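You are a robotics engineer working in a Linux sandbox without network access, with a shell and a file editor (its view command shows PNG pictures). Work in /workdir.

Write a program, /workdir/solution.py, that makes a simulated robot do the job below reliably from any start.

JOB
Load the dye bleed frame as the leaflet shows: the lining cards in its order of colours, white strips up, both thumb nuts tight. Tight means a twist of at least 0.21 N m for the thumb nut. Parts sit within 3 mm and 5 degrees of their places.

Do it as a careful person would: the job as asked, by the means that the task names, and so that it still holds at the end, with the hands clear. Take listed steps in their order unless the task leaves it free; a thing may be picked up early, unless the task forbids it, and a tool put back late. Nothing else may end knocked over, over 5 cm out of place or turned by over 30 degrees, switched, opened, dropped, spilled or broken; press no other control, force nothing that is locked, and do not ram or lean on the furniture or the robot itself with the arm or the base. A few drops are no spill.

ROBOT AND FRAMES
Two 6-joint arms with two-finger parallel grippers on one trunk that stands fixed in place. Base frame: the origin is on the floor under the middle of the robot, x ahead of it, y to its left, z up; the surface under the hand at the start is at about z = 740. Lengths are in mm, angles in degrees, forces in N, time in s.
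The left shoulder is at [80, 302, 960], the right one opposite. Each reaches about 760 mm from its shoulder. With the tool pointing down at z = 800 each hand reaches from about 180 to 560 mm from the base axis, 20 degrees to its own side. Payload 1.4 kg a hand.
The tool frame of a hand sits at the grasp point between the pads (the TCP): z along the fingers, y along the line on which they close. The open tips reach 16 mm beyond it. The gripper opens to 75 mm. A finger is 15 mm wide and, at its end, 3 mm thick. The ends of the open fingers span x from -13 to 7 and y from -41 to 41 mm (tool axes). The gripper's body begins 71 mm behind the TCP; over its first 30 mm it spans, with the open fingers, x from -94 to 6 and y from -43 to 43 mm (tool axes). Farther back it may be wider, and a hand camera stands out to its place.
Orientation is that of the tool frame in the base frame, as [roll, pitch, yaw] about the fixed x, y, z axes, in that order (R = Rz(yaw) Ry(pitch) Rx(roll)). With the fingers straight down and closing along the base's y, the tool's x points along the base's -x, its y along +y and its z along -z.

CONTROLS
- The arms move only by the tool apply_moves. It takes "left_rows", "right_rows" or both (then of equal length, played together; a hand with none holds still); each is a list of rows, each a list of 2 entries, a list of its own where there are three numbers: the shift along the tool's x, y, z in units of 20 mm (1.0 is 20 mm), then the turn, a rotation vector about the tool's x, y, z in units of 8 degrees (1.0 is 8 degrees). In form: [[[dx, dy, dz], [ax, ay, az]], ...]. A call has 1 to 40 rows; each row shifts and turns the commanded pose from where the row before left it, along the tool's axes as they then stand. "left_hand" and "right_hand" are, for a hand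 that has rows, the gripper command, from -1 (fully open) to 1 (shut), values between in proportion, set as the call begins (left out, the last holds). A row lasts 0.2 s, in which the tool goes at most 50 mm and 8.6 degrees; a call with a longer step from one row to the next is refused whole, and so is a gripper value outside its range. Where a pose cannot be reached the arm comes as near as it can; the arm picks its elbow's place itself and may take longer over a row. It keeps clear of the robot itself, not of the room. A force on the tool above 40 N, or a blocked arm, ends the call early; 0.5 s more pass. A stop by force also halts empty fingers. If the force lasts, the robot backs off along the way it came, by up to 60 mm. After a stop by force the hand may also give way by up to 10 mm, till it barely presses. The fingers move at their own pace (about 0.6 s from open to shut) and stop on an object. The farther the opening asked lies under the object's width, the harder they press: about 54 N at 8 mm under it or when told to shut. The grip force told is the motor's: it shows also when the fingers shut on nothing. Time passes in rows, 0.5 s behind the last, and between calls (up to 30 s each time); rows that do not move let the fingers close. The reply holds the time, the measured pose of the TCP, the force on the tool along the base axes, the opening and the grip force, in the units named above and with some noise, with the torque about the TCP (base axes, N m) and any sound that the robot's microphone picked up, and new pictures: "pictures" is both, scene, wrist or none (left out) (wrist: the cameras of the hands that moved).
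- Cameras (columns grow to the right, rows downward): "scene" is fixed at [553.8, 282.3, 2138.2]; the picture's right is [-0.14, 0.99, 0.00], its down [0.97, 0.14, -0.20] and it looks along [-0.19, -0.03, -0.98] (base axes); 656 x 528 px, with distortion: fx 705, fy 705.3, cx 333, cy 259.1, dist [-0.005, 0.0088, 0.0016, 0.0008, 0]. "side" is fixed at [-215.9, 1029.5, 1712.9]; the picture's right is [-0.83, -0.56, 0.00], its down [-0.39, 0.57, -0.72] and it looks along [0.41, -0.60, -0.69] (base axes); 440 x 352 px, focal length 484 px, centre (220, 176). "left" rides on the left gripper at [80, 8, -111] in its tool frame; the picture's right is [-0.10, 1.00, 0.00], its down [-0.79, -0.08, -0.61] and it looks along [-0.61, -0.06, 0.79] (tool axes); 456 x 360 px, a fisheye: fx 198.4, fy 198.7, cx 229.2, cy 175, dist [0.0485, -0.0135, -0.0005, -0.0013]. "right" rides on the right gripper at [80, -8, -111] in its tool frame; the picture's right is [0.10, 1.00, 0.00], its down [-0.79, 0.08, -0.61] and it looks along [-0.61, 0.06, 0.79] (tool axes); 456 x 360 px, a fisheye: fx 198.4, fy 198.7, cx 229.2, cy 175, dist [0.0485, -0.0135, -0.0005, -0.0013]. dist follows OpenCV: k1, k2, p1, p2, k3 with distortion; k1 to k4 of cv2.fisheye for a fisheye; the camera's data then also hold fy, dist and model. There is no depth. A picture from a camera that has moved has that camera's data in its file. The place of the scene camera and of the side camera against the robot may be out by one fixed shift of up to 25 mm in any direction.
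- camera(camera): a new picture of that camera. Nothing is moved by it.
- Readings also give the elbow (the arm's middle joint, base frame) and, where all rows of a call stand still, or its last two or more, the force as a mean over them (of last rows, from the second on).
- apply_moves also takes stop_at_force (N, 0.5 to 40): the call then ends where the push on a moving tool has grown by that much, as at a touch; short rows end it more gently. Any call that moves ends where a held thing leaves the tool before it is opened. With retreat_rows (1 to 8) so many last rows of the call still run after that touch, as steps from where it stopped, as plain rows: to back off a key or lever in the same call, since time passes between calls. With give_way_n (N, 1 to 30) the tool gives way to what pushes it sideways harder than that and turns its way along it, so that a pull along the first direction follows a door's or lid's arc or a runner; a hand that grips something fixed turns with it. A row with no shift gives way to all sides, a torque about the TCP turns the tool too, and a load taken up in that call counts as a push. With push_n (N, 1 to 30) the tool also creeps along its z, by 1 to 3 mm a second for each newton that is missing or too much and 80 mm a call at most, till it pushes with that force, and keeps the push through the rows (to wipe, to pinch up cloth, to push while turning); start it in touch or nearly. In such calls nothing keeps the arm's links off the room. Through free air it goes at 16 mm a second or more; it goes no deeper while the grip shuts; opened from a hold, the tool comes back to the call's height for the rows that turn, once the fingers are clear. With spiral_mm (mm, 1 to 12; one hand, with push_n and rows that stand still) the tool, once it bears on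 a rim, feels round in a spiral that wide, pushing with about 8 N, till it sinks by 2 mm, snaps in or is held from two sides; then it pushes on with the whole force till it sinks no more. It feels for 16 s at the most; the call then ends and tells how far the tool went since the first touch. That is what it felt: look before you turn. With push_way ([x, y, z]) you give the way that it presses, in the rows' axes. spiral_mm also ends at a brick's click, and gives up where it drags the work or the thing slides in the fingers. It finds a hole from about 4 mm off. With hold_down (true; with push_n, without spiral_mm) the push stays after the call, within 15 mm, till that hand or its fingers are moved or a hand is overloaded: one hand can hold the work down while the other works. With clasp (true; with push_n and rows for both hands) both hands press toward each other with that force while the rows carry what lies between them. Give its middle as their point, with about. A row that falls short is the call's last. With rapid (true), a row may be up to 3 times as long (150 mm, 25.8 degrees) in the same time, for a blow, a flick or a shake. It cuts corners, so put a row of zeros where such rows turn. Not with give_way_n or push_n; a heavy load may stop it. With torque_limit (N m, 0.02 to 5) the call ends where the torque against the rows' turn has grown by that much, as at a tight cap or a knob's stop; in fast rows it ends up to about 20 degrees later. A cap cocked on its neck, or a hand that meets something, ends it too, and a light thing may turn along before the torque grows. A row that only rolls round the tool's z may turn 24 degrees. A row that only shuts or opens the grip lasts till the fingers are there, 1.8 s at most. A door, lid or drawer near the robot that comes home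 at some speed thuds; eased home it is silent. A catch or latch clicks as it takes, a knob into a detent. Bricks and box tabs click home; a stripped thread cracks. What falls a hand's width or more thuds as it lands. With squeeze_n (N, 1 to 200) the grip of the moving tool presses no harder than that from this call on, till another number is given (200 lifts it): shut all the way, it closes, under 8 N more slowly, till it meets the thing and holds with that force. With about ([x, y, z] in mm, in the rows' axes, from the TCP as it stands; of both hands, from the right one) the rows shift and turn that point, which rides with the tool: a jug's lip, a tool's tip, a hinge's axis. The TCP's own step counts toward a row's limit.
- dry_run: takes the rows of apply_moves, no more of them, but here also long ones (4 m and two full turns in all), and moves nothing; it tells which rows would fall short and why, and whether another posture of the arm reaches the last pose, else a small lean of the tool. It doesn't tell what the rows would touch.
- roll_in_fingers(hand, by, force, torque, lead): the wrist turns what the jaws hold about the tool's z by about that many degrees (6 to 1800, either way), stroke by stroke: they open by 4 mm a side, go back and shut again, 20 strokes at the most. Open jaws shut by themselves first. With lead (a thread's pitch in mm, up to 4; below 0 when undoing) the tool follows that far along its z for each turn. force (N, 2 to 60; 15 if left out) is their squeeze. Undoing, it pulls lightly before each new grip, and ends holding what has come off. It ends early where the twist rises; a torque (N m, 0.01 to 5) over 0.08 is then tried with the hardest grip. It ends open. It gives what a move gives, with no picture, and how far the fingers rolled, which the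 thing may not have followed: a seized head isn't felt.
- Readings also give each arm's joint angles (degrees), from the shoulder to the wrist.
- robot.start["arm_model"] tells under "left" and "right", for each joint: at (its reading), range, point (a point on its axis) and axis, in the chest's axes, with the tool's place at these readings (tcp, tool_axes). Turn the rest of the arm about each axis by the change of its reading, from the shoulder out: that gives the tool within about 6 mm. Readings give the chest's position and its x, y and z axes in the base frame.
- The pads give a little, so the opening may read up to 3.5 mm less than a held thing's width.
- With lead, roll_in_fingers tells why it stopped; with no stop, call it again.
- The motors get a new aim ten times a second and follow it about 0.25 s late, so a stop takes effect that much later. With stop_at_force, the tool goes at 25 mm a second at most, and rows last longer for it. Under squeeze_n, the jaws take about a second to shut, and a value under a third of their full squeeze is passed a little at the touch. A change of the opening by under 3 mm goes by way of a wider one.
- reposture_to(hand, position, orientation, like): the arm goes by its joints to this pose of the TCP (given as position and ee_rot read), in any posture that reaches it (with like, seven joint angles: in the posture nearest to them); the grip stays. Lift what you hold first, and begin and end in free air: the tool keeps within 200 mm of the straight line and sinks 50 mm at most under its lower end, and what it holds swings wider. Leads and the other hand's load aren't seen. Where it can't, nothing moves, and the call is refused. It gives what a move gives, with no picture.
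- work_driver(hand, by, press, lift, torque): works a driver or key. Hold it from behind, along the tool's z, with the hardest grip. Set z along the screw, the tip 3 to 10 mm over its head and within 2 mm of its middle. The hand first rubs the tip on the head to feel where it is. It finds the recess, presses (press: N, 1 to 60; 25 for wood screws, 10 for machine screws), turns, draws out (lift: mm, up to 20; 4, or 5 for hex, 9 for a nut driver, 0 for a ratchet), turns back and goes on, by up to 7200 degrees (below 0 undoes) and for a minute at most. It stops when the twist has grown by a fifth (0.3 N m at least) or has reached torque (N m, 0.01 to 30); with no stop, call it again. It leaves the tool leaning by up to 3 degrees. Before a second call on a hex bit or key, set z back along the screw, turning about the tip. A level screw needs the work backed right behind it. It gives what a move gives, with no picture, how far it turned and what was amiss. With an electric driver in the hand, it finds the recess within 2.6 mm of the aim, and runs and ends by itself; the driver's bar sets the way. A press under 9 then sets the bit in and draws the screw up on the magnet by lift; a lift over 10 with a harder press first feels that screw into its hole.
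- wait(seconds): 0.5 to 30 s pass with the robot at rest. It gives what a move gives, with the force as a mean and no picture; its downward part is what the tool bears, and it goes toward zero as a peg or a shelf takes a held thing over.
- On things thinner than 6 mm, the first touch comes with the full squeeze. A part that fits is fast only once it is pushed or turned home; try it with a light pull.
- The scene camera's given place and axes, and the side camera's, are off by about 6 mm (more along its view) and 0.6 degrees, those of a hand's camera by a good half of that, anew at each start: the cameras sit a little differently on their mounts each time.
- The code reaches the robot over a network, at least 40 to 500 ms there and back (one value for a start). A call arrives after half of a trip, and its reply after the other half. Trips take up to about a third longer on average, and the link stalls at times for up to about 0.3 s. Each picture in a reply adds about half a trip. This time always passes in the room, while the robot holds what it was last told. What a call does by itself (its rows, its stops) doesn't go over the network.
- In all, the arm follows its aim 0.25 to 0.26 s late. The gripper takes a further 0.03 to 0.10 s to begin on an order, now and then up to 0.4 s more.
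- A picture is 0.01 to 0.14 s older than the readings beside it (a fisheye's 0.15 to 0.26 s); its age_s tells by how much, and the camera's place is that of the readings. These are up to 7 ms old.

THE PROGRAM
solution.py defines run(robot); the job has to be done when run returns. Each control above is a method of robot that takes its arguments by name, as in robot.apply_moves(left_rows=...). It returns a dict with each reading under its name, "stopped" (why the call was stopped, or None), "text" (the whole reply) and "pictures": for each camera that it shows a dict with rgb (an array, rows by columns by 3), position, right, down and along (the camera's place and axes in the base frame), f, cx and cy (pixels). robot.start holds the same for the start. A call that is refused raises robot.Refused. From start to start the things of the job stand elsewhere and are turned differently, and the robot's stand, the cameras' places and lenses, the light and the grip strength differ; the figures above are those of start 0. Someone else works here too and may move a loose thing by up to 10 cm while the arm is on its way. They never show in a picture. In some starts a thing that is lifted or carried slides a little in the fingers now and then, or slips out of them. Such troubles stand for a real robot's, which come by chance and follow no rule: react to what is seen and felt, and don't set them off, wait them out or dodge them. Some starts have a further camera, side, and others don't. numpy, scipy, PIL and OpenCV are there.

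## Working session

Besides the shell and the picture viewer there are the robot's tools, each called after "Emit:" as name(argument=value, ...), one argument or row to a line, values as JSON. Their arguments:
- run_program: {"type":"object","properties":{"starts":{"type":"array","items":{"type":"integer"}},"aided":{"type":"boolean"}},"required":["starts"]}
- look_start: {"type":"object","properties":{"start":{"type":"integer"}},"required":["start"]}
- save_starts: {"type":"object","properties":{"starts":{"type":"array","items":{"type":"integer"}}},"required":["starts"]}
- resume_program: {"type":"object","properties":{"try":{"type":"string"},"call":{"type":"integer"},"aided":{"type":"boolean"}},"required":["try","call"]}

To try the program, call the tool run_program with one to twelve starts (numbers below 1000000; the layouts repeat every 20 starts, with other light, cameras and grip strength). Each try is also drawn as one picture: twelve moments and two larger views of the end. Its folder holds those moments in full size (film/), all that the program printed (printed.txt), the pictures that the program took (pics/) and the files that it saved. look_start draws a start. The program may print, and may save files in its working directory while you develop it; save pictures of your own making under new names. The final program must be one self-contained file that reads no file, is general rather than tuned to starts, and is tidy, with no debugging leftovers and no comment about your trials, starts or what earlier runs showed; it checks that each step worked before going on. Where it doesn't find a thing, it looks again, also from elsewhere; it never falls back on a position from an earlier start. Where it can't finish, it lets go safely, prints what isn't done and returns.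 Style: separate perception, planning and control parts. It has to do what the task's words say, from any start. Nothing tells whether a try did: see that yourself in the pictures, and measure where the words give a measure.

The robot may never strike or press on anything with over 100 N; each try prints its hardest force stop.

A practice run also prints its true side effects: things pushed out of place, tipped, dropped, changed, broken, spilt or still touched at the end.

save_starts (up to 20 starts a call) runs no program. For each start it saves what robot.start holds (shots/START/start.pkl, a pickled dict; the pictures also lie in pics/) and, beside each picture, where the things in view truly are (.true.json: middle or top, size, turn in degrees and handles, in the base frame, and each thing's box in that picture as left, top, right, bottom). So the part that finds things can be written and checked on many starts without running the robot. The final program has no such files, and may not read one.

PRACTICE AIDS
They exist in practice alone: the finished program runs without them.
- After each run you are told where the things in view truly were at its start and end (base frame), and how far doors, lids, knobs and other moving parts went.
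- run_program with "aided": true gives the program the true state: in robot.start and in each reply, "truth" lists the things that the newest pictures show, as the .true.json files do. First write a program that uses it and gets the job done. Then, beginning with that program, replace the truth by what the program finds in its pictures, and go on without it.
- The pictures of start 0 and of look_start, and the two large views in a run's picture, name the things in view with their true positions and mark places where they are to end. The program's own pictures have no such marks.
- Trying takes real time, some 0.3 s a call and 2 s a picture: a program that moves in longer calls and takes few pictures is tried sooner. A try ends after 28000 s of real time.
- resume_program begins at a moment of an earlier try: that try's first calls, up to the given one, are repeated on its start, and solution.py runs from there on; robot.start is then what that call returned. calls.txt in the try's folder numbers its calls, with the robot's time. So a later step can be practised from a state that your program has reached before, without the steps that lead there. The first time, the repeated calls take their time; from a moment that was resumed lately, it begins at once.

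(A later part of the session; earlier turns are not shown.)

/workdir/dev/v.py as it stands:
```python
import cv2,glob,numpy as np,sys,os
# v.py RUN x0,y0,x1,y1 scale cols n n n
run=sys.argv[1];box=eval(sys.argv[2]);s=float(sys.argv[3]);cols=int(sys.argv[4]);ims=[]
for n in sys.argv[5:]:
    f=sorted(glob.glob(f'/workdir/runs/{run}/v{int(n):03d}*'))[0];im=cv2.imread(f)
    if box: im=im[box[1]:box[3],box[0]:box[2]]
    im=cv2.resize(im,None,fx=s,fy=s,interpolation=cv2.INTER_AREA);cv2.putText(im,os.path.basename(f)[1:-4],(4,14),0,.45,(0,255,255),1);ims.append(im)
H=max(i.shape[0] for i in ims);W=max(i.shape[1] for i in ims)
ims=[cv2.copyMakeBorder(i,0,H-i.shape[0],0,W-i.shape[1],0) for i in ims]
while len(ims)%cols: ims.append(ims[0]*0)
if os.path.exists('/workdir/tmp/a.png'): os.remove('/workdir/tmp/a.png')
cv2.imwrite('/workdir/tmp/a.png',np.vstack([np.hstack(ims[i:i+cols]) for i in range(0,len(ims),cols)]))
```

```bash
cd /workdir && cat src/47_world.py
```

```text
# ======================================================================================
# Perception: what lies where on the bench, and what the leaflet says.
# ======================================================================================

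BENCH_MIDDLE, BENCH_EXTENT = np.array([470.0, 0.0, BENCH]), (330, 900)
CLEAR_MATCH = 0.6


class Trouble(Exception):
    """Something is not as it should be."""


def spot_leaflet(view):
    """The leaflet's pose, from its foot: a wide filled strip with bare bench before and beside it."""
    chart = Chart(view, shift(*BENCH_MIDDLE), (400, 900), 4)
    filled, seen, found = chart.share("filled"), chart.seen.astype(np.float32), []
    for yaw in span(12, 3):
        x, y, _ = np.moveaxis(apply(turn(z=-yaw), grid(100, 280, 4)), -1, 0)
        beyond = np.abs(y) - LEAFLET.width / 2
        areas = [(x > 0) & (x < 40) & (beyond < 0), (x < 0) & (x > -20) & (beyond < 0),
                 (x > 0) & (x < 24) & (beyond > 10) & (beyond < 40)]
        strip, front, flanks = (mean_by(filled, weights) / mean_by(seen, weights).clip(0.5)
                                for weights in ((area / area.sum()).astype(np.float32) for area in areas))
        score = (strip - front - 0.5 * flanks) * (chart.points[..., 0] > 500)
        at = np.unravel_index(score.argmax(), score.shape)
        found.append((score[at], lying(*chart.points[at][:2], yaw)))
    return max(found, key=lambda match: match[0])[1] @ turn(y=-LEAFLET_SLOPE) @ shift(x=LEAFLET_HEIGHT / 2)


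def read_leaflet(view, pose):
    """The cards' colours in the order of the leaflet's pictures, or None if it cannot be read."""
    chart = Chart(view, pose, (135, 205), 2)
    colour = np.log(sample(view.rgb, chart.pixels, cv2.INTER_LINEAR) + 8.0)
    hue = (colour[..., [0, 2]] - colour[..., [1]]).astype(np.float32)
    hue -= np.median(hue[chart.seen], axis=0) if chart.seen.any() else 0
    places = {}
    for name, red, blue, _ in PALETTE:
        if name in CARDS and name not in places:
            way = unit(np.array([red, blue]))
            purity = (hue @ way - 1.5 * np.abs(hue @ [-way[1], way[0]])).clip(0) * chart.seen
            patches = cv2.blur(purity, (15, 7))
            if patches.max() < 0.05:
                return None
            places[name] = apply(inv(pose), chart.points[np.unravel_index(patches.argmax(), patches.shape)])
    if chart.seen[len(chart.seen) // 3:-10].mean() < 0.97:
        return None
    top = max(place[0] for place in places.values())
    return sorted(places, key=lambda name: (round((top - places[name][0]) / LEAFLET_ROW), -places[name][1]))


class Thing:
    """`view` is the view in which it was spotted, if any; a part `at_home` has its place on the pin tray."""

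    def __init__(self, kind, pose, view=None, at_home=False):
        self.kind, self.pose, self.view, self.at_home = kind, pose, view, at_home

    @property
    def shape(self):
        return self.kind.solids, self.pose

    def is_over(self, other):
        return other.kind.solids[0].covers(apply(inv(other.pose), self.pose[:3, 3]))


class World:
    """The things on the bench, and the parts that are built in, with their poses on the base."""

    def __init__(self):
        self.outline = self.leaflet = None
        self.fixtures, self.loose, self.built, self.misses = [], [], [], []

    # ---- what is known

    @property
    def base(self):
        return next((thing for thing in self.fixtures if thing.kind is BASE), None)

    @property
    def trays(self):
        return [thing for thing in self.fixtures if thing.kind is not BASE]

    def lacking(self, kind):
        """How many things of a kind are not accounted for."""
        known = [thing.kind for thing in self.fixtures + self.loose] + [built for built, _ in self.built]
        return max(0, KIT[kind] - sum(is_same_part(kind, other) for other in known))

    def homes(self, kind):
        return [tray.pose @ home for tray in self.trays if tray.kind is PIN_TRAY for home in HOMES.get(kind, [])]

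    def stack(self, deck):
        return [(kind.solids, deck @ seat) for kind, seat in self.built]

    def posts(self, deck):
        """What stands up from a base with the given pose, and so may hide a part."""
        return [(SHANKS, deck)] + [(kind.solids, deck @ seat) for kind, seat in self.built if kind in (PIN, NUT)]

    def shapes(self, but=None):
        things = [thing for thing in [self.leaflet] + self.fixtures + self.loose if thing and thing is not but]
        return [thing.shape for thing in things] + (self.stack(self.base.pose) if self.built else [])

    def shapes_near(self, thing):
        return [shape for shape in self.shapes(thing) if norm((shape[1] - thing.pose)[:2, 3]) < 200]

    def lying_on(self, fixture):
        return [thing for thing in self.loose if thing.is_over(fixture)]

    def tray_under(self, thing):
        return next((tray for tray in self.trays if thing.is_over(tray)), None)

    def rested(self, thing, pose):
        """The pose in which a part comes to rest on what lies beneath it, from near a given one."""
        level, half = levelled(pose), np.abs(thing.kind.solids[0].corners()[:, :2]).max(axis=0) - 3
        feet = np.array(list(itertools.product(*(np.linspace(-h, h, int(h) + 1) for h in half * (half > 3)), [0])))
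        bearers = self.fixtures + [other for other in self.loose if other.kind in LAYERS and thing.kind not in LAYERS]
        shapes = [bearer.shape for bearer in bearers] + (self.stack(self.base.pose) if self.built else [])
        floor = floor_under(apply(level, feet), shapes, height_of(pose) + 20)
        plane = np.c_[np.ones(len(feet)), feet[:, :2]]
        limits = [(None, None)] + [(-0.7, 0.7) if np.ptp(along) else (0, 0) for along in feet.T[:2]]
        height, slope_x, slope_y = linprog([1, 0, 0], -plane, -floor, bounds=limits).x
        return levelled(pose, height) @ turn(*np.degrees(np.arctan([slope_y, -slope_x])))

    # ---- changes

    def move(self, thing, pose):
        """Gives a fixture a new pose; it takes along what lies on it."""
        for rider in self.lying_on(thing):
            rider.pose = pose @ inv(thing.pose) @ rider.pose
        thing.pose = pose

    def put(self, kind, pose):
        self.loose.append(Thing(FALLEN_PIN, pose @ turn(z=90)) if kind is PIN_BY_ENDS else Thing(kind, pose))

    def misses_at(self, pose):
        return sum(norm(place - pose[:2, 3]) < 15 for place in self.misses)

    def miss(self, thing):
        """Notes that a part was not there; one at home is only given up the second time."""
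        if thing in self.loose and (not thing.at_home or self.misses_at(thing.pose)):
            self.loose.remove(thing)
        self.misses.append(thing.pose[:2, 3])

    # ---- finding things

    def survey(self, view):
        """Finds everything anew, as far as a picture of the whole bench shows it."""
        self.outline = Chart(view, shift(*BENCH_MIDDLE), BENCH_EXTENT, 4).bench_outline()
        self.leaflet = Thing(LEAFLET, spot_leaflet(view))
        view = self.bench_in(view)
        for thing in self.fixtures:
            self.follow(view.without([other.shape for other in self.fixtures if other is not thing]), thing)
        self.loose = [thing for thing in self.loose if thing.at_home
                      or (thing.kind in PARTS and not view.shows(view.project(thing.pose[:3, 3])))]
        self.add_from(view, [*FIXTURES, *PARTS])

    def bench_in(self, view):
        return view.within(np.c_[self.outline, np.full(len(self.outline), BENCH)]).without([self.leaflet.shape])

    def follow(self, view, thing):
        """Brings a fixture's pose up to date, if the view shows it well."""
        bare = Kind(thing.kind.name, thing.kind.solids[:1], thing.kind.face, thing.kind.width)
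        score, pose = spot_near(view, Thing(bare, thing.pose), 130)
        if score > CLEAR_MATCH:
            self.move(thing, levelled(fit_level(view, thing.kind, pose, 4, []).pose, 0.0))
            thing.view = view

    def add_from(self, view, kinds):
        """Adds the lacking things of some kinds that a view shows on the bench or on the trays."""
        for kind in kinds:
            if self.lacking(kind) and kind in FIXTURES:
                self.fixtures += self.spot(view.without([thing.shape for thing in self.fixtures]), kind, 0.0)
                if kind is PIN_TRAY:
                    self.loose += [Thing(part, home, at_home=True) for part in HOMES for home in self.homes(part)]
            elif self.lacking(kind) and self.base:
                known = [thing.shape for thing in [self.base] + self.loose] + self.stack(self.base.pose)
                for part in self.spot(view.without(known), kind, RAIL_TOP * (kind in LAYERS + [WASHER])):
                    self.loose.append(self.grounded(view, part))

    def grounded(self, view, thing):
        """A thing moved along the line of sight till it rests on what is beneath it."""
        thing.pose = self.rested(thing, along_sight(view, thing.pose, height_of(self.rested(thing, thing.pose))))
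        return thing

    def spot(self, view, kind, height):
        """The likeliest things of a kind that lie at some height, judged by their colours and edges."""
        def allowed(points):
            on_bench = depth_within(self.outline, points) > kind.width / 2 - 25
            return on_bench & ~view.hidden(points, [self.leaflet.shape])

        count, cell, matches = self.lacking(kind), 1.5 if kind.width < 30 else 4 if kind is TRAY else 3, []
        for score, pose in spot(view, kind, BENCH_MIDDLE + height * UP, BENCH_EXTENT, cell, count + 5, allowed):
            found, score = fit_level(view, kind, pose, 4, []), score * 0.7 ** self.misses_at(pose)
            if is_likely(kind, score, found.support):
                matches.append((score * (0.2 + found.support), Thing(kind, levelled(found.pose, height), view)))
        return [thing for _, thing in sorted(matches, key=lambda match: -match[0])[:count]]

    def suspects(self, scene, earlier, kind):
        """Where a lacking part may be: a pin where the scene has changed, or a part back at its home."""
        things = []
        if kind is PIN:
            places = self.homes(PIN) + [self.base.pose @ shift(*hole, HOLE_FLOOR) for hole in HOLES]
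            view = compared(self.bench_in(scene), earlier).without([([Rod(8, 0, 63)], place) for place in places])
            things = [self.grounded(view, Thing(lie, pose)) for lie, least in ((FALLEN_PIN, 0.33), (PIN, 0.5))
                      for score, pose in spot(view, lie, BENCH_MIDDLE, BENCH_EXTENT, 1.5, 4) if score > least]
        things += [Thing(kind, home, at_home=True) for home in self.homes(kind)]
        return [thing for thing in things if self.misses_at(thing.pose) < 3 and not thing.is_over(self.base)
                and all(norm((thing.pose - other.pose)[:2, 3]) > 12 for other in self.loose)]

    def add_if_seen(self, view, thing):
        found = self.locate(view, thing, 10)
        if found:
            thing.pose = thing.pose if thing.at_home else self.rested(thing, found.pose)
            self.loose.append(thing)

    def add_from_base(self, sightings):
        """Adds a pin that stands or lies loose on the base, from several views with the base's pose in each."""
        views = [(view.without(self.posts(deck) + [(DECK_LINES, deck)]), deck) for view, deck in sightings]
        places, found = grid(62, 46, 2).reshape(-1, 3) + DECK * UP, []
        trust = 0.8 ** np.array([self.misses_at(self.base.pose @ shift(*place)) for place in places])
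        for kind, yaw in [(PIN, 0)] + [(FALLEN_PIN, yaw) for yaw in range(0, 180, 6)]:
            middle, way = (30 * UP, UP) if kind is PIN else (5 * UP, turn(z=yaw)[:3, 0])
            axes = places[:, None] + middle + np.outer(span(27, 6), way)
            scores = np.mean([np.sqrt(likeness_to_pin(view, apply(deck, axes))) for view, deck in views], axis=0) ** 2
            scores *= trust * (kind is PIN or (np.abs(places[:, :2]) < [59, 41]).all(axis=1))
            found.append((scores.max(), Thing(kind, self.base.pose @ shift(*places[scores.argmax()]) @ turn(z=yaw))))
        score, thing = max(found, key=lambda match: match[0])
        if score > 0.4:
            self.loose.append(thing)

    def add_from_top(self, view, deck, kind):
        """Adds a lacking washer or thumb nut that lies loose on the top plate."""
        top = next(deck @ seat @ shift(z=built.face) for built, seat in self.built if built is TOP_PLATE)
        view = view.without([shape for shape in self.stack(deck) if height_of(shape[1]) > height_of(top) - 1])
        score, pose = spot_near(view, Thing(kind, top), 60)
        found = fit_level(view, kind, pose, 4, self.posts(deck))
        if self.lacking(kind) and is_likely(kind, score, found.support):
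            self.loose.append(Thing(kind, levelled(found.pose), view))

    def is_filled(self, view, deck, kind, seat):
        """Whether a part shows in its seat; a thumb nut may stand anywhere on its thread."""
        seat, leeway = deck @ seat, {PIN: 6.0, NUT: 14.0}.get(kind, 3.5)
        found = fit_seated(view, kind, seat, self.posts(deck) + [(BASE.solids, deck)] * (kind is PIN))
        miss = as_step(inv(seat) @ along_sight(view, found.pose, max(height_of(seat), height_of(found.pose))))
        sits = np.abs(miss[:2]).max() < 3.5 and miss[2] < leeway and norm(miss[3:5]) < 6
        if kind in LAYERS:
            return sits and found.support > 0.6 and card_showing(view, seat @ shift(z=kind.face)) is (
                kind if kind in CARDS.values() else None)
        return sits and found.support > {PIN: 0.55, WASHER: 0.38, NUT: 0.3}[kind] and (kind is not PIN or found.evidence > 1)

    def locate(self, view, thing, doubt, hidden_by=()):
        """The fit of a thing, sought by its edges near its pose, then by its colours within `doubt`."""
        kind, sag = thing.kind, 4.5 if thing.kind in LAYERS else 2.0
        others = [([solid for solid in solids if height_of(pose) + solid.top > height_of(thing.pose) + 1], pose)
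                  for solids, pose in self.shapes_near(thing)] + list(hidden_by)
        found = fit_level(view, kind, thing.pose, min(doubt, 10.0), others, sag)
        if doubt > 10 and found.support < 0.75 and kind.solids[0].tint:
            _, start = spot_near(view.without(hidden_by), thing, doubt)
            found = max([found] + [fit_level(view, kind, start @ turn(z=yaw), 7, others, sag)
                                   for yaw in np.arange(0, kind.period or 180, 180)], key=lambda one: one.support)
        return found if found.support > LEAST_SUPPORT else None

    def find(self, view, thing, doubt):
        """Notes where a hand sees a loose part; tells how much higher it seems than what it rests on."""
        if is_same_part(thing.kind, PIN) and thing.is_over(self.base):
            return height_of(self.locate_base(view, doubt))
        if thing.kind in ROLLERS:
            return self.find_roller(view, thing, doubt)
        tray = self.tray_under(thing)
        if thing.at_home:
            seen = self.locate(view, tray, doubt)
            if not seen:
                raise Trouble("the pin tray is not where it was")
            self.move(tray, levelled(seen.pose, 0.0))
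        found = self.require(view, thing, 4 if thing.at_home else doubt)
        offset = (found.pose - thing.pose)[:2, 3]
        if thing.at_home:
            thing.pose = shift(*offset) @ thing.pose
        else:
            if tray and norm(offset) < 18:
                self.move(tray, shift(*offset) @ tray.pose)
            thing.pose = self.rested(thing, found.pose)
        return height_of(found.pose) - height_of(thing.pose)

    def find_roller(self, view, pin, doubt):
        """A fallen pin beside a fixture is placed by that, which also tells the height and may hide it."""
        def gap(fixture):
            return np.max(np.abs(apply(inv(fixture.pose), pin.pose[:3, 3])[:2]) - fixture.kind.solids[0].high[:2])

        fixture, sag = min(self.fixtures, key=gap), 0.0
        steep = unit(view.pose[:3, 3] - pin.pose[:3, 3])[2] > 0.5
        seen = steep and gap(fixture) < 45 and self.locate(view, fixture, 10)
        if seen and seen.support > 0.75:
            pose, sag = levelled(seen.pose, 0.0) @ inv(fixture.pose) @ pin.pose, height_of(seen.pose)
            self.move(fixture, levelled(seen.pose, 0.0))
            pin.pose, doubt = pose, doubt if doubt > 10 else 3
            view = View(view.picture, shift(z=-sag) @ view.pose, view.blind)
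        axis = apply(pin.pose @ pin.kind.solids[0].axis, np.outer(span(27, 3), [1, 0, 0]))
        if not seen or np.mean(view.shows(view.project(axis)) & ~view.hidden(axis, self.shapes_near(pin), 1.5)) > 0.6:
            pin.pose = self.rested(pin, self.require(view, pin, doubt).pose)
        return sag

    def require(self, view, thing, doubt):
        found = self.locate(view, thing, doubt)
        if not found:
            self.miss(thing)
            raise Trouble(f"the {thing.kind.name} is not where it was")
        return found

    def locate_base(self, view, doubt, hidden_by=()):
        """The base's pose as a hand sees it just now."""
        found = self.locate(view, self.base, doubt, hidden_by)
        if not found:
            raise Trouble("the base is not where it was")
        self.move(self.base, levelled(found.pose, 0.0))
        return found.pose

    def sight(self, view, thing, rough):
        """The fit of a big thing in all six freedoms; `rough` while the arm's errors are unknown."""
        kind, others = thing.kind, self.shapes_near(thing)
        _, start = spot_near(view, thing, 90 if rough else 25)
        steps = [span(16, 2), span(16, 2), span(14, 7)] if rough else [span(7.5, 1.5), span(7.5, 1.5), span(4, 4)]

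        def riders(pose):
            return [(solids, pose @ inv(thing.pose) @ place) for solids, place in others]

        fits = []
        for yaw in np.arange(0, kind.period, 180):
            pose = search(view, kind.solids, start @ turn(z=yaw), steps + [[0], [0], span(4, 2)], riders(start))
            fits.append(fit(view, kind.solids, pose, [20, 20, 10, 4, 4, 10], riders(pose), radii=(5, 4, 3, 2, 1.25, 1.25)))
        found = max(fits, key=lambda one: one.support)
        return found if found.support > LEAST_SUPPORT else None


def is_likely(kind, score, support):
    """Whether a thing is there, given the match of its colours and the support of its edges."""
    return score * (0.2 + support) > 0.4 or (kind is NUT and score > 0.2 and support > 0.75)


def floor_under(points, shapes, below):
    """The height of the highest of the shapes under each point, of those that stay below some height."""
    heights = np.zeros(len(points))
    for solids, pose in shapes:
        local = apply(inv(pose), points)
        for solid in solids:
            if height_of(pose) + solid.top < below:
                heights = np.maximum(heights, solid.covers(local) * (height_of(pose) + solid.top))
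    return heights


def along_sight(view, pose, height):
    """A pose moved along the line of sight to some height."""
    sight = pose[:3, 3] - view.pose[:3, 3]
    return shift(*sight * (height - height_of(pose)) / sight[2]) @ pose


def spot_near(view, thing, doubt):
    """The best match of a thing's colours within `doubt` mm of its own pose: (score, pose)."""
    kind, size = thing.kind, doubt + thing.kind.solids[0].reach + 25
    (score, pose), = spot(view, kind, thing.pose[:3, 3], (size, size), min(size / 70, kind.width / 7), 1,
                          lambda points: norm(points[..., :2] - thing.pose[:2, 3], axis=-1) < doubt)
    back = yaw_of(thing.pose) - yaw_of(pose)
    return score, pose @ turn(z=back if kind.is_round else back - wrap(back, 180))


def card_showing(view, face):
    """The card whose colour shows on the upper face of the stack, if any."""
    chart = Chart(view, face, (30, 22), 2)
    shares = {card: chart.share(colour).sum() / (chart.seen.sum() + 1) for colour, card in CARDS.items()}
    card = max(shares, key=shares.get)
    return card if shares[card] > 0.3 else None


def fit_level(view, kind, pose, doubt, others, sag=0.1):
    """The fit of a lying thing whose place is known to within `doubt` mm, its height to about `sag`."""
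    if kind in ROLLERS:
        return fit_roller(view, kind.solids[0], pose, int(doubt), others)
    steps = span(doubt, max(1.0, doubt / 7))
    yaws = span(0 if kind.is_round else 4, min(2.0, 110 / kind.solids[0].reach))
    heights = np.arange(-3, 10, 3) if sag > 3 else [0]
    start = search(view, kind.solids, pose, [steps, steps, heights, [0], [0], yaws], others)
    tilt = 0.5 if tilt_of(pose) < 2 else 3.0
    return fit(view, kind.solids, start, [6, 6, sag, tilt, tilt, 0.01 if kind.is_round else 4], others)


def fit_roller(view, roller, pose, doubt, others):
    """The fit of a fallen pin. Its edges are soft, so it is sought as a grey ridge between two flanks.
    Its place along its length is left alone as far as it is seen end on."""
    axis, best = pose @ roller.axis, Fit(pose)
    lengthwise = int(round(doubt * (1 - abs(unit(view.pose[:3, 3] - axis[:3, 3]) @ axis[:3, 0])) ** 2))
    along = np.abs(span(38))[:, None]
    body, beyond = ((area / area.sum()).astype(np.float32) for area in (along < 29, along > 32))
    for yaw in span(3 + doubt, 1.5):
        chart = Chart(view, axis @ turn(z=yaw), (lengthwise + 40, doubt + 10), 1)
        colour = cv2.blur(sample(view.tints["colour"], chart.pixels, cv2.INTER_LINEAR), (1, 3))
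        crest = cv2.blur(colour, (3, 1))
        steps = np.array([[crest - np.roll(colour, side * width, axis=1) for side in (1, -1)] for width in range(4, 8)])
        ridge = np.hypot(norm(steps[..., :2], axis=-1), 0.6 * steps[..., 2].clip(0)).min(axis=1).mean(axis=0)
        ridge *= np.exp(-(norm(crest[..., :2], axis=2) / 0.45) ** 2)
        seen = (chart.seen & ~view.hidden(chart.points, others)).astype(np.float32)
        ridge = 2 * seen * ridge / (ridge + 0.2)
        support = (mean_by(ridge, body) / mean_by(seen, body).clip(0.6) - mean_by(ridge, beyond) / 2)[40:-40, 10:-10]
        if support.max() > best.support:
            x, y = np.unravel_index(support.argmax(), support.shape)
            best = Fit(axis @ turn(z=yaw) @ shift(x - lengthwise, y - doubt) @ inv(roller.axis), support.max())
    return best


def likeness_to_pin(view, axes):
    """How much each row of points looks like the axis of a pin: of another colour than both its flanks."""
    across = 6.5 * unit(np.cross(axes - view.pose[:3, 3], axes[:, -1:] - axes[:, :1]))
    pixels = [view.project(axes + side * across) for side in (0, 1, -1)]
    crest, left, right = (sample(view.tints["colour"], at, cv2.INTER_LINEAR) for at in pixels)
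    step = ((crest - left) * (crest - right) @ [1, 1, 0.36]).clip(0)
    return np.where(view.shows(pixels[0]), step / (step + 0.01), 0.25).mean(axis=1)


def fit_seated(view, kind, seat, others):
    """The fit of a part at or somewhat above its seat."""
    start = search(view, kind.solids, seat, [span(1), span(1), np.arange(-2, 16, 0.5), [0], [0], [0]], others)
    return fit(view, kind.solids, start, [1, 1, 3, 2, 2, 0.01 if kind.is_round else 1.5], others)


def fit_held(view, kind, pose, others):
    """Two fits of a part in the fingers: where it was, and where it has slid or swung to (or None)."""
    pivot, spin = min(kind.face, HANDLING[kind].tips + 5) * UP, 0.01 if kind.is_round else 1.0
    steady = fit(view, kind.solids, pose, [1.0, 0.5, 0.4 if kind is PIN else 1.0, 1.2, 1.3, spin], others, pivot=pivot)
    best, best_evidence = None, steady.evidence + 2
    if kind is PIN:
        starts, spread, penalty = [pose @ shift(z=z) for z in np.arange(-16, 6, 1.5)], [0.3, 0.5, 1, 1.2, 0.3, spin], 0.25
    else:
        ranges = [[span(2.4, 0.6), [0], np.arange(-7, 2.1), [0], span(10, 1), [0]]]
        ranges += [[span(9, 1.5), span(1.5, 1.5), span(7.5, 1.5), [0], span(30, 2), [0]]] * int(steady.support < 0.7)
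        starts = [search(view, kind.solids, steady.pose, steps, others, pivot) for steps in ranges]
        spread, penalty = [1.0, 0.5, 1.0, 1.2, 2.0, spin], 0.6
    for start in starts:
        found = fit(view, kind.solids, start, spread, others, radii=(2, 1.25, 1.25), pivot=pivot)
        step = as_step(inv(steady.pose) @ found.pose, pivot)
        evidence = found.evidence - penalty * norm(step[:3]) - 0.25 * abs(step[4])
        if evidence > best_evidence and found.support > LEAST_SUPPORT:
            best, best_evidence = found, evidence
    return steady, best
```

```bash
cd /workdir && sed -n 55,72p runs/028_start2018/out.txt | cut -c1-260; cat dev/pindrop.py; cat dev/trace.py | head -150
```

```text
 136.0 #60   shut 8.6 tips [42.52 42.56 44.15 44.2 ] [-1.1 -0.6  0.7]
 139.1 #62     held pin [-0.01  0.12  0.03  0.16  0.25  0.  ] sup 1.00 ev 16 z 39.0 v029
 144.6 #64 DROP at [ 501.04 -193.79  793.54]
 148.7 #66   shut 0.0 tips [91.26 91.19 93.76 93.7 ] [ 2.2  0.6 -0.4]
 148.7 #66 !!! TROUBLE dropped on purpose
 156.5 #69 survey [('tray', 428, -569, 0), ('tray', 393, 25, 0), ('pin t', 295, -291, 0), ('base', 469, -211, 0), ('washe', 273, -259, 12), ('washe', 267, -318, 12), ('red c', 438, -625, 12), ('green', 320, -533, 12), ('yello', 420, -516, 12), ('purpl', 339, -
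 156.5 #69    true pins [([500.0, -194.0, 788.0], -111.0, 0)]
 156.5 #70 === FILL 1 pin
 170.5 #73     level base [ 0.79  1.39 -1.44 -0.2  -0.33 -0.02] sup 0.93 ev 166 z -1.4 v031
 170.5 #73     seated pin [-3.34 -1.53  4.57 -1.42 -0.65  0.  ] sup 0.95 ev 22 z 7.4 v032
 174.6 #75     level base [ 1.78  0.65 -1.21 -0.06 -0.04  0.04] sup 0.96 ev 205 z -1.2 v033
 174.6 #75     seated pin [ 1.24  3.18  2.91 -0.81 -0.68 -0.  ] sup 0.91 ev 20 z 5.7 v034
 180.8 #77     level base [-3.47 -1.03 -0.92  0.22  0.09 -0.49] sup 0.90 ev 142 z -0.9 v035
 180.8 #77     seated pin [ 1.44 -1.19 12.06 -0.5  -1.31 -0.  ] sup 0.45 ev -0 z 15.0 v036
 180.8 #77   NOT FILLED
 180.8 #77 === FILL 2 pin
 180.8 #77 pick right pin [ 318.64 -271.21  744.  ]
 186.5 #80     level pin tray [-2.95 -0.77  1.46  0.24 -0.14 -0.29] sup 0.87 ev 128 z 1.5 v037


# ---- harness: drop pins on their way
START=int(os.getcwd().split('start')[-1]) if 'start' in os.getcwd() else 0
DROP=dict(armed=False,done=set(),rng=np.random.default_rng(START))
def _arm_drop(j,arm,slot,bias):
    n=len(j.world.built)
    if START<4000 and slot.kind is PIN and n in (1,2,3) and n not in DROP['done']: DROP['done'].add(n);DROP['armed']=True
wrapf(Job,'approach',before=_arm_drop)
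_follow=Arm.follow
def follow(s,path,in_touch=False):
    if DROP['armed'] and s.load:
        DROP['armed']=False;rng=DROP['rng']
        if rng.random()<0.25: _follow(s,path[:max(1,int(len(path)*rng.uniform(0.15,1.0)))])
        else:
            _follow(s,path);d=(JOB[0].world.base.pose-s.load_shape[1])[:2,3]*rng.uniform(0.2,0.5)
            s.glide(shift(*d,0)@s.pose@turn(*rng.normal(0,4,2)))
        say('DROP at',s.load_shape[1][:3,3])
        s.open(s.opening+6);s.shut(200);raise Trouble('dropped on purpose')
    _follow(s,path,in_touch)
Arm.follow=follow
if START>=4000: LIMIT=99
if 4000>START>=3000:
    _pf=plan_filling
    def plan_filling(arm,slot,held,*a): return (np.inf,None) if slot.kind is PIN and tilt_of(held)<138 else _pf(arm,slot,held,*a)
MAXT=10
def _truth_pins(j):
    T=j.arms[0].robot.camera(camera='scene').get('truth') or [];T=T['things'] if isinstance(T,dict) else T
    say('   true pins',[(t['centre'],t['yaw'],t['tilt']) for t in T if 'pin' in t['name'] and (172>t['tilt']>8 or abs(t['centre'][2]-774)>2)])
wrapf(Job,'survey',lambda r,j:DROP['done'] and _truth_pins(j))


# ---- development tracing
import time,traceback,pickle,os
np.set_printoptions(precision=2,suppress=True,linewidth=220)
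OUT=open('out.txt','w');CLOCK=[0,0];JOB=[None];NP=[0];LAST=[None]
def say(*a): print('%6.1f #%d'%tuple(CLOCK),*a,file=OUT,flush=True)
def keep(view,items,tag,others=()):
    s=2;im=cv2.resize(view.rgb[:,:,::-1],None,fx=s,fy=s,interpolation=cv2.INTER_CUBIC)
    for solids,pose in items:
        o=visible_outline(view,solids,pose,[x for x in list(items)+list(others) if x[1] is not pose])
        for (u,v) in view.project(apply(pose,o[:,:3])): cv2.circle(im,(int(((u+.5)*s-.5)*4),int(((v+.5)*s-.5)*4)),2,(0,0,255),-1,cv2.LINE_AA,2)
    NP[0]+=1;n='v%03d_%s.jpg'%(NP[0],tag.replace(' ','')[:12]);cv2.imwrite(n,im[:520] if im.shape[0]<800 else im);return n[:4]
def wrapf(owner,name,after=None,before=None):
    f=owner[name] if isinstance(owner,dict) else getattr(owner,name)
    def g(*a,**k):
        if before: before(*a,**k)
        r=f(*a,**k)
        if after: after(r,*a,**k)
        return r
    if isinstance(owner,dict): owner[name]=g
    else: setattr(owner,name,g)
G=globals()
def _read(r,s,reply):
    CLOCK[0]=max(CLOCK[0],reply['t']);CLOCK[1]+=reply is not s.robot.start
    t=reply.get('text','');i=t.find('chest axes');t=t[t.find(']]',i)+2:].strip() if i>=0 else ''
    t=' '.join(l for l in t.split('\n') if 'picture' not in l and l.strip())
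    if t and reply is not s.robot.start: say('  TEXT',t[:200])
    if norm(s.force)>22: say('  FORCE',s.force)
    if CLOCK[0]>4500: raise Stop()
wrapf(Arm,'read',_read)
VIEWS=[]
def _look(r,s): LAST[0]=r;VIEWS.append((CLOCK[1],s.side,r.picture,r.pose,s.calibration.mount,s.opening,s.joints,s.reply.get('truth')))
wrapf(Arm,'look',_look)
FITS=[];QUIET=[0]
wrapf(World,'spot',before=lambda *a:QUIET.__setitem__(0,1),after=lambda r,w,v,k,h:(QUIET.__setitem__(0,0),v.rgb.shape[0]<400 and say('  seek',k.name,[t.pose[:2,3] for t in r],keep(v,[t.shape for t in r],'seek'))))
wrapf(World,'suspects',lambda r,*a:say('  suspects',[(t.kind.name,t.pose[:3,3].round(),round(yaw_of(t.pose)),round(tilt_of(t.pose))) for t in r]))
wrapf(World,'add_from_top',before=lambda *a:QUIET.__setitem__(0,1),after=lambda r,w,v,d,k:(QUIET.__setitem__(0,0),say('  from frame',k.name,w.lacking(k),keep(v,[t.shape for t in w.loose[-1:]],'frame'))))
wrapf(World,'add_from_base',lambda r,w,s:say('  from base',[(t.kind.name,apply(inv(w.base.pose),t.pose[:3,3]).round()) for t in w.lying_on(w.base)]))
wrapf(World,'is_filled',lambda r,*a:r or say('  NOT FILLED'))
def _fit(tag):
    def after(r,view,kind,pose,*a,**k):
        if view.rgb.shape[0]>400 or QUIET[0]: return
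        others=list([x for x in a if isinstance(x,(list,tuple))][0])
        if tag=='held':
            if r[1]: say('    SLID from sup %.2f ev %.0f'%(r[0].support,r[0].evidence))
            r=r[1] or r[0]
        say('   ',tag,kind.name,as_step(inv(pose)@r.pose),'sup %.2f ev %.0f z %.1f'%(r.support,r.evidence,height_of(r.pose)),keep(view,[(kind.solids,r.pose)],tag+kind.name,others))
        FITS.append((NP[0],tag,len(VIEWS)-1,kind.name,pose,r.pose,[(([k_ for k_,v in KINDS.items() if v.solids is s]+['shanks'])[0],p) for s,p in others]))
    return after
KINDS={k.name:k for k in [BASE,PIN,FALLEN_PIN,PIN_BY_ENDS,PLATE,TOP_PLATE,WASHER,NUT,TRAY,PIN_TRAY,LEAFLET,RAIL]+list(CARDS.values())}
for n in('fit_level','fit_held','fit_seated'): wrapf(G,n,_fit(n[4:]))
wrapf(World,'sight',lambda r,w,view,thing,rough:say('sight',thing.kind.name,*((as_step(inv(thing.pose)@r.pose),'%.2f'%r.support) if r else ['NONE']),keep(view,[(thing.kind.solids,r.pose if r else thing.pose)],'sight',w.shapes_near(thing))))
wrapf(Calibration,'solve',lambda r,c,*a:say('  cal',c.side,c.offsets,'misfit %.1f'%r[1].max(),as_step(inv(camera_mount(c.side))@c.mount),len(c.mount_steps)))
wrapf(G,'camera_error',lambda r,*a:say('scene error',as_step(r)))
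wrapf(World,'survey',lambda r,w,v:say('survey',[(t.kind.name[:5],)+tuple(int(x) for x in t.pose[:3,3]-[0,0,740]) for t in w.fixtures+w.loose if t.kind is not PIN],keep(v,w.shapes(),'survey')))
wrapf(G,'read_leaflet',lambda r,v,p:say('leaflet',r,keep(v,[(LEAFLET.solids,p)],'leaflet')))
wrapf(Job,'fill',before=lambda j,s:(say('=== FILL',len(j.world.built),s.kind.name),os.path.exists('snap%02d.pkl'%len(j.world.built)) or snapshot(j)))
wrapf(Job,'pick_up',before=lambda j,a,t,o:say('pick',a.side,t.kind.name,t.pose[:3,3]))
wrapf(Job,'put_down',before=lambda j,a,p=():say('PUT down',a.side,len(p)))
wrapf(Job,'slide',before=lambda j,a,*p:say('DRAW',a.side))
wrapf(Job,'retrieve',before=lambda *a:say('RETRIEVE'));wrapf(Job,'lift_out',before=lambda *a:say('LIFT OUT'));wrapf(Job,'tighten',before=lambda *a:say('TIGHTEN'))
wrapf(G,'plan_stroke',lambda r,*a:say('  stroke cost %.1f lean %.0f'%(r[0],180-tilt_of(r[1][0])),r[1][1:]))
wrapf(Insertion,'enter',before=lambda c,g:say(' enter',g.height,'tilt %.0f drop %.1f lean %.0f'%(tilt_of(c.placement.attitude),c.placement.drop,180-tilt_of(c.arm.load.pose))),after=lambda r,c,g:say('  passed' if r else '  CAUGHT',g.height,c.slot.kind.name))
wrapf(Insertion,'lower',lambda r,c:r or say('  NOT DOWN'))
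def truth_of(c):
    T=c.arm.reply.get('truth') or [];T=T['things'] if isinstance(T,dict) else T
    b=[t for t in T if t['name']=='frame base']
    if not b: return ''
    b=b[0];yaw=yaw_of(c.deck)+wrap(b['yaw']-yaw_of(c.deck),180);B=lying(*b['centre'][:2],yaw);k=c.slot.kind
    mine=apply(c.part(),[0,0,k.face/2]);t=[(apply(inv(B),t['centre']),t) for t in T if k.name.split()[-1] in t['name'] and (k is TOP_PLATE)==('top' in t['name'])]
    if not t: return 'T none'
    p,t=min(t,key=lambda x:norm(x[0]-mine));return 'T-est %s tilt %s/%.0f'%((p-mine).round(1),t['tilt'],tilt_of(c.part()))+('' if k.is_round else ' dyaw %.1f'%wrap(t['yaw']-yaw-yaw_of(c.part()),180))
wrapf(Insertion,'watch',lambda r,c,*a,**k:say('      at',(c.part()[:3,3]-[*c.slot.seat[:2,3],0]).round(1),truth_of(c)))
def _shut(r,a,q): say('  shut %.1f'%a.opening,'tips',apply(a.pose,fingertips(a.opening))[:,2]-BENCH,a.force)
wrapf(Arm,'shut',_shut)
wrapf(Arm,'settle',lambda r,a,goal,point,tol,hover=0,**k:say('    settle',r,a.aiming_miss(goal,point,hover)[0]))
wrapf(Insertion,'excess',lambda r,c,g:say('  excess %.1f'%r,c.arm.force))
wrapf(Arm,'let_go',before=lambda a:say('  let go at',as_step(inv(JOB[0].world.base.pose)@a.load_shape[1]),a.force))
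TW=[]
wrapf(Screwing,'swing',lambda r,s,a,b,press=0:press and TW.append('%.2f'%s.arm.moment[2]))
wrapf(Screwing,'stroke',lambda r,s,t:(say('   twist left %.1f turned %.0f'%(s.left_to_go(),s.first-r[0]),r[1],' '.join(TW)),TW.clear()))
_Tinit=Trouble.__init__
NT=[0]
def _ti(s,*a):
    _Tinit(s,*a);say('!!! TROUBLE',*a);NT[0]+=1
    if NT[0]>MAXT: raise Stop()
MAXT=9
Trouble.__init__=_ti
def snapshot(j):
    w=j.world;T=lambda t:(t.kind.name,t.pose,t.at_home)
    pickle.dump(dict(call=CLOCK[1],arms=[dict(aim=a.aim,lead_up=a.lead_up,lead_down=a.lead_down,cal={k:v for k,v in a.calibration.__dict__.items() if k!='sightings'}) for a in j.arms],err=j.scene_error,
        outline=w.outline,leaflet=T(w.leaflet),fixtures=[T(t) for t in w.fixtures],loose=[T(t) for t in w.loose],built=[(k.name,s) for k,s in w.built]),open('snap%02d.pkl'%len(w.built),'wb'))
def restore(j,path):
    d=pickle.load(open(path,'rb'));w=j.world;T=lambda t:Thing(KINDS[t[0]],t[1],at_home=t[2] if len(t)>2 else t[0] in('pin','washer'))
    for a,s in zip(j.arms,d['arms']): a.calibration.__dict__.update(s.pop('cal'));a.__dict__.update(s)
    j.scene_error=d['err'];w.outline=d['outline'];w.leaflet=T(d['leaflet']);w.fixtures=[T(t) for t in d['fixtures']];w.loose=[T(t) for t in d['loose']];w.built=[(KINDS[k],s) for k,s in d['built']];CLOCK[1]=d['call']
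    j.scene=True;j.read_order=lambda:list(CARDS)
    full=assembly;n=len(w.built);fill=j.fill;j.fill=lambda s,c=[0]:None if [x.seat.tolist() for x in full(list(CARDS))].index(s.seat.tolist())<n else fill(s)
class Stop(Exception): pass
def run(robot):
    j=Job(robot);JOB[0]=j
    if RESUME: restore(j,RESUME)
    cam=robot.camera
    def _stop(j,s):
        if len(j.world.built)>=LIMIT:
            for t in j.drawn: j.persist(j.push_back,t)
            raise Stop()
    wrapf(Job,'fill',before=_stop);wrapf(Job,'survey',lambda *a:CLOCK.__setitem__(1,CLOCK[1]+1))
    try: j.run()
    except Stop: pass
    except Exception: say(traceback.format_exc())
    say('END built',len(j.world.built),'cpu %.0f'%time.process_time())
    pickle.dump((VIEWS,FITS),open('views.pkl','wb'))
    print('\n'*1500)
```

```bash
cd /workdir && grep -h "seated pin" runs/02[5-8]*/out.txt | awk '{$1="";$2="";print}' | sed 's/seated pin//; s/\[/ /; s/\]/ /' | awk '{printf "%5.1f %5.1f %5.1f sup %s ev %s\n",$1,$2,$3,$8,$10}' | sort -k5,5nr | awk '$5>0.5' | column -c 200 | head -70; grep -n "FILL\|CAUGHT\|NOT DOWN\|NOT FILLED\|SLID\|TROUBLE\|FORCE\|TEXT\|PUT\|DRAW\|RETRIEVE" runs/028_start40*/out.txt | grep -v "FILL [0-9]" | cut -c1-170
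```

```text
runs/028_start4000/out.txt:47: 132.7 #53   CAUGHT 18.0 pin
runs/028_start4000/out.txt:104: 252.8 #131     SLID from sup 0.76 ev 9
runs/028_start4000/out.txt:605:1000.6 #584 !!! TROUBLE the washer is not where it was
runs/028_start4000/out.txt:746:1435.1 #806   CAUGHT 86.0 thumb nut
runs/028_start4002/out.txt:73: 147.1 #72   CAUGHT 18.0 pin
runs/028_start4002/out.txt:275: 423.2 #256   TEXT heard: thud stopped in row 10 (left hand): the held thing left the tool; the commanded pose is now the measured one
runs/028_start4002/out.txt:276: 423.2 #256 !!! TROUBLE the left arm was stopped: stopped in row 10 (left hand): the held thing left the tool; the commanded pose is now th
runs/028_start4002/out.txt:281: 444.4 #264   NOT FILLED
runs/028_start4002/out.txt:284: 448.2 #266   NOT FILLED
runs/028_start4002/out.txt:287: 454.5 #268   NOT FILLED
runs/028_start4002/out.txt:372: 568.9 #353   CAUGHT 64.0 plate
runs/028_start4002/out.txt:565: 795.2 #517   CAUGHT 64.0 plate
runs/028_start4002/out.txt:598: 837.7 #555   CAUGHT 64.0 plate
runs/028_start4002/out.txt:614: 850.2 #565   CAUGHT 86.0 plate
runs/028_start4002/out.txt:775:1041.3 #703   CAUGHT 86.0 thumb nut
runs/028_start4002/out.txt:787:1050.9 #711   CAUGHT 86.0 thumb nut
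runs/028_start4002/out.txt:803:1062.7 #721   CAUGHT 86.0 thumb nut
runs/028_start4002/out.txt:897:1393.6 #908   CAUGHT 86.0 thumb nut
runs/028_start4010/out.txt:128: 238.2 #127   CAUGHT 18.0 pin
runs/028_start4010/out.txt:147: 269.8 #156   CAUGHT 18.0 pin
runs/028_start4010/out.txt:628: 885.0 #595   NOT FILLED
runs/028_start4010/out.txt:762:1292.3 #822   CAUGHT 86.0 thumb nut
runs/028_start4010/out.txt:778:1304.1 #832   CAUGHT 86.0 thumb nut
runs/028_start4010/out.txt:798:1327.8 #854   CAUGHT 86.0 thumb nut
runs/028_start4014/out.txt:103: 195.8 #110   CAUGHT 18.0 pin
runs/028_start4014/out.txt:459: 656.5 #437     SLID from sup 0.31 ev -10
runs/028_start4014/out.txt:661: 889.0 #603   CAUGHT 86.0 thumb nut
runs/028_start4014/out.txt:759:1205.8 #793   CAUGHT 86.0 thumb nut
runs/028_start4014/out.txt:775:1217.8 #804   CAUGHT 86.0 thumb nut
runs/028_start4014/out.txt:803:1254.0 #839   CAUGHT 86.0 thumb nut
runs/028_start4018/out.txt:83: 174.2 #97     SLID from sup 0.71 ev 6
runs/028_start4018/out.txt:381: 580.7 #404     SLID from sup 0.41 ev -0
runs/028_start4018/out.txt:385: 580.7 #404   CAUGHT 64.0 yellow card
runs/028_start4018/out.txt:552: 785.6 #566   CAUGHT 64.0 plate
runs/028_start4018/out.txt:616: 861.7 #626     SLID from sup 0.68 ev 38
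runs/028_start4018/out.txt:706: 976.3 #708   CAUGHT 86.0 thumb nutbash: column: command not found
```

```bash
cd /workdir && python3 dev/v.py 028_start2018 None 0.6 3 32 34 36 && cat src/35_kit.py
```

```text
# ======================================================================================
# The kit. A part's frame lies in the middle of its underside, x along its length.
# Bevelled parts are modelled as small as they look.
# ======================================================================================


class Kind:
    """A kind of thing: its solids, the height of its upper face, its width, and the turn after
    which it looks the same (0 for round things)."""

    def __init__(self, name, solids, face, width, period=180):
        self.name, self.solids, self.face, self.width, self.period = name, solids, face, width, period
        self.is_round = period == 0


HOLES = [(27.0, 35.0), (27.0, -35.0), (-27.0, 35.0), (-27.0, -35.0)]
STUDS = [(43.0, 0.0), (-43.0, 0.0)]
DECK, HOLE_FLOOR, PIN_TOP, STUD_TOP, TRAY_FLOOR, RAIL_TOP = 18.0, 4.0, 64.0, 86.0, 4.0, 12.0

MOUTHS = [Mark(5.4, DECK, *hole) for hole in HOLES]
SHANKS = [Rod(4, DECK, STUD_TOP, *stud) for stud in STUDS]
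BASE = Kind("base", [Block(129.6, 95.7, 0, DECK, tint="filled")] + MOUTHS + SHANKS
            + [Block(14, 70, 0, DECK - 1, end, traced=None, tint="plain") for end in (-52, 52)], DECK, 96)
DECK_LINES = ([Rod(6.5, DECK - 1, DECK, *hole) for hole in HOLES] + [Block(4, 98, 14, DECK, x) for x in (-65, 65)]
              + [Block(132, 4, 14, DECK, 0, y) for y in (-48, 48)])
PIN = Kind("pin", [Rod(5, 0, 60, traced=("sides", "top", "bottom"), tint="steel", chamfer=1.5)], 60, 10, 0)
FALLEN_PIN = Kind("fallen pin", [Roller(5, 60, 1.5, tint="steel")]
                  + [Patch(3.5, 0, end, tint="not steel") for end in (-38, 38)], 5, 10)
PIN_BY_ENDS = Kind("fallen pin (by its ends)", [Roller(5, 60, 1.5, crosswise=True)], 5, 60)
ROLLERS = [FALLEN_PIN, PIN_BY_ENDS]
PLATE = Kind("plate", [Block(75, 57, 0, 6, traced="all", tint="pale", bevel=1.5)], 6, 58)
CARDS = {colour: Kind(colour + " card", [Block(74.7, 56.7, 0, 3, traced="silhouette", tint=colour),
                                         Block(18.1, 53.7, 3, 3, tone=1, tint="plain")], 3, 57)
         for colour in ("red", "green", "yellow", "purple")}
TOP_PLATE = Kind("top plate", [Block(116, 56, 0, 8, traced="all", tone=-1, tint="dark")]
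                 + [Mark(4.7, 8, *stud, tone=0) for stud in STUDS], 8, 56)
WASHER = Kind("washer", [Rod(12, 0, 3, traced=("top", "bottom"), tint="yellow"), Mark(4.5, 3, tone=0)], 3, 24, 0)
NUT = Kind("thumb nut", [Rod(14, 5, 16, traced=("sides", "top", "bottom"), tone=-1, tint="dark"),
                         Rod(9, 0, 5, traced=(), tone=-1), Mark(6.9, 16, tone=1, tint="bright"), Mark(4.3, 16)],
           16, 28, 0)
LAYERS = [*CARDS.values(), TOP_PLATE, PLATE]

TRAY_ROWS = (-100.0, 0.0, 100.0)
RAILS = [row + side for row in TRAY_ROWS for side in (-16.0, 16.0)]
RAIL = Kind("rail", [Block(20, 5.6, 0, RAIL_TOP - TRAY_FLOOR)], RAIL_TOP - TRAY_FLOOR, 5.6)
TRAY = Kind("tray", [Block(210, 270, 0, TRAY_FLOOR, tint="filled")]
            + [Block(189, 5.6, TRAY_FLOOR, RAIL_TOP, 0, rail) for rail in RAILS], TRAY_FLOOR, 210)
HOMES = {PIN: [shift(x, 21.5, TRAY_FLOOR) for x in (-66.0, -22.0, 22.0, 66.0)],
         WASHER: [shift(x, -25.0, RAIL_TOP) for x in (-30.0, 30.0)]}
PIN_TRAY = Kind("pin tray", [Block(228, 83, 0, TRAY_FLOOR, tint="filled"), Block(168, 26, TRAY_FLOOR, 18, 0, 21.5)]
                + [Block(14, 26, TRAY_FLOOR, RAIL_TOP, *home[:2, 3], traced=None, tint="yellow")
                   for home in HOMES[WASHER]], TRAY_FLOOR, 83, 360)
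LEAFLET_HEIGHT, LEAFLET_SLOPE, LEAFLET_ROW = 303.0, 60.0, 88.0
LEAFLET = Kind("leaflet", [Block(LEAFLET_HEIGHT, 425, -20, 0)], 0, 425, 360)

FIXTURES = {TRAY: 2, PIN_TRAY: 1, BASE: 1}
PARTS = {**dict.fromkeys(LAYERS, 1), PLATE: 5, NUT: 2, WASHER: 2}
KIT = {**FIXTURES, **PARTS, PIN: 4}


def is_same_part(kind, other):
    return kind is other or {kind, other} <= {PIN, *ROLLERS}


def stood_up(held):
    """The pose of a fallen pin in the tool frame as that of a pin whose top is the gripped end."""
    return held @ turn(z=180 * (inv(held)[0, 3] < 0)) @ FALLEN_PIN.solids[0].laid
```

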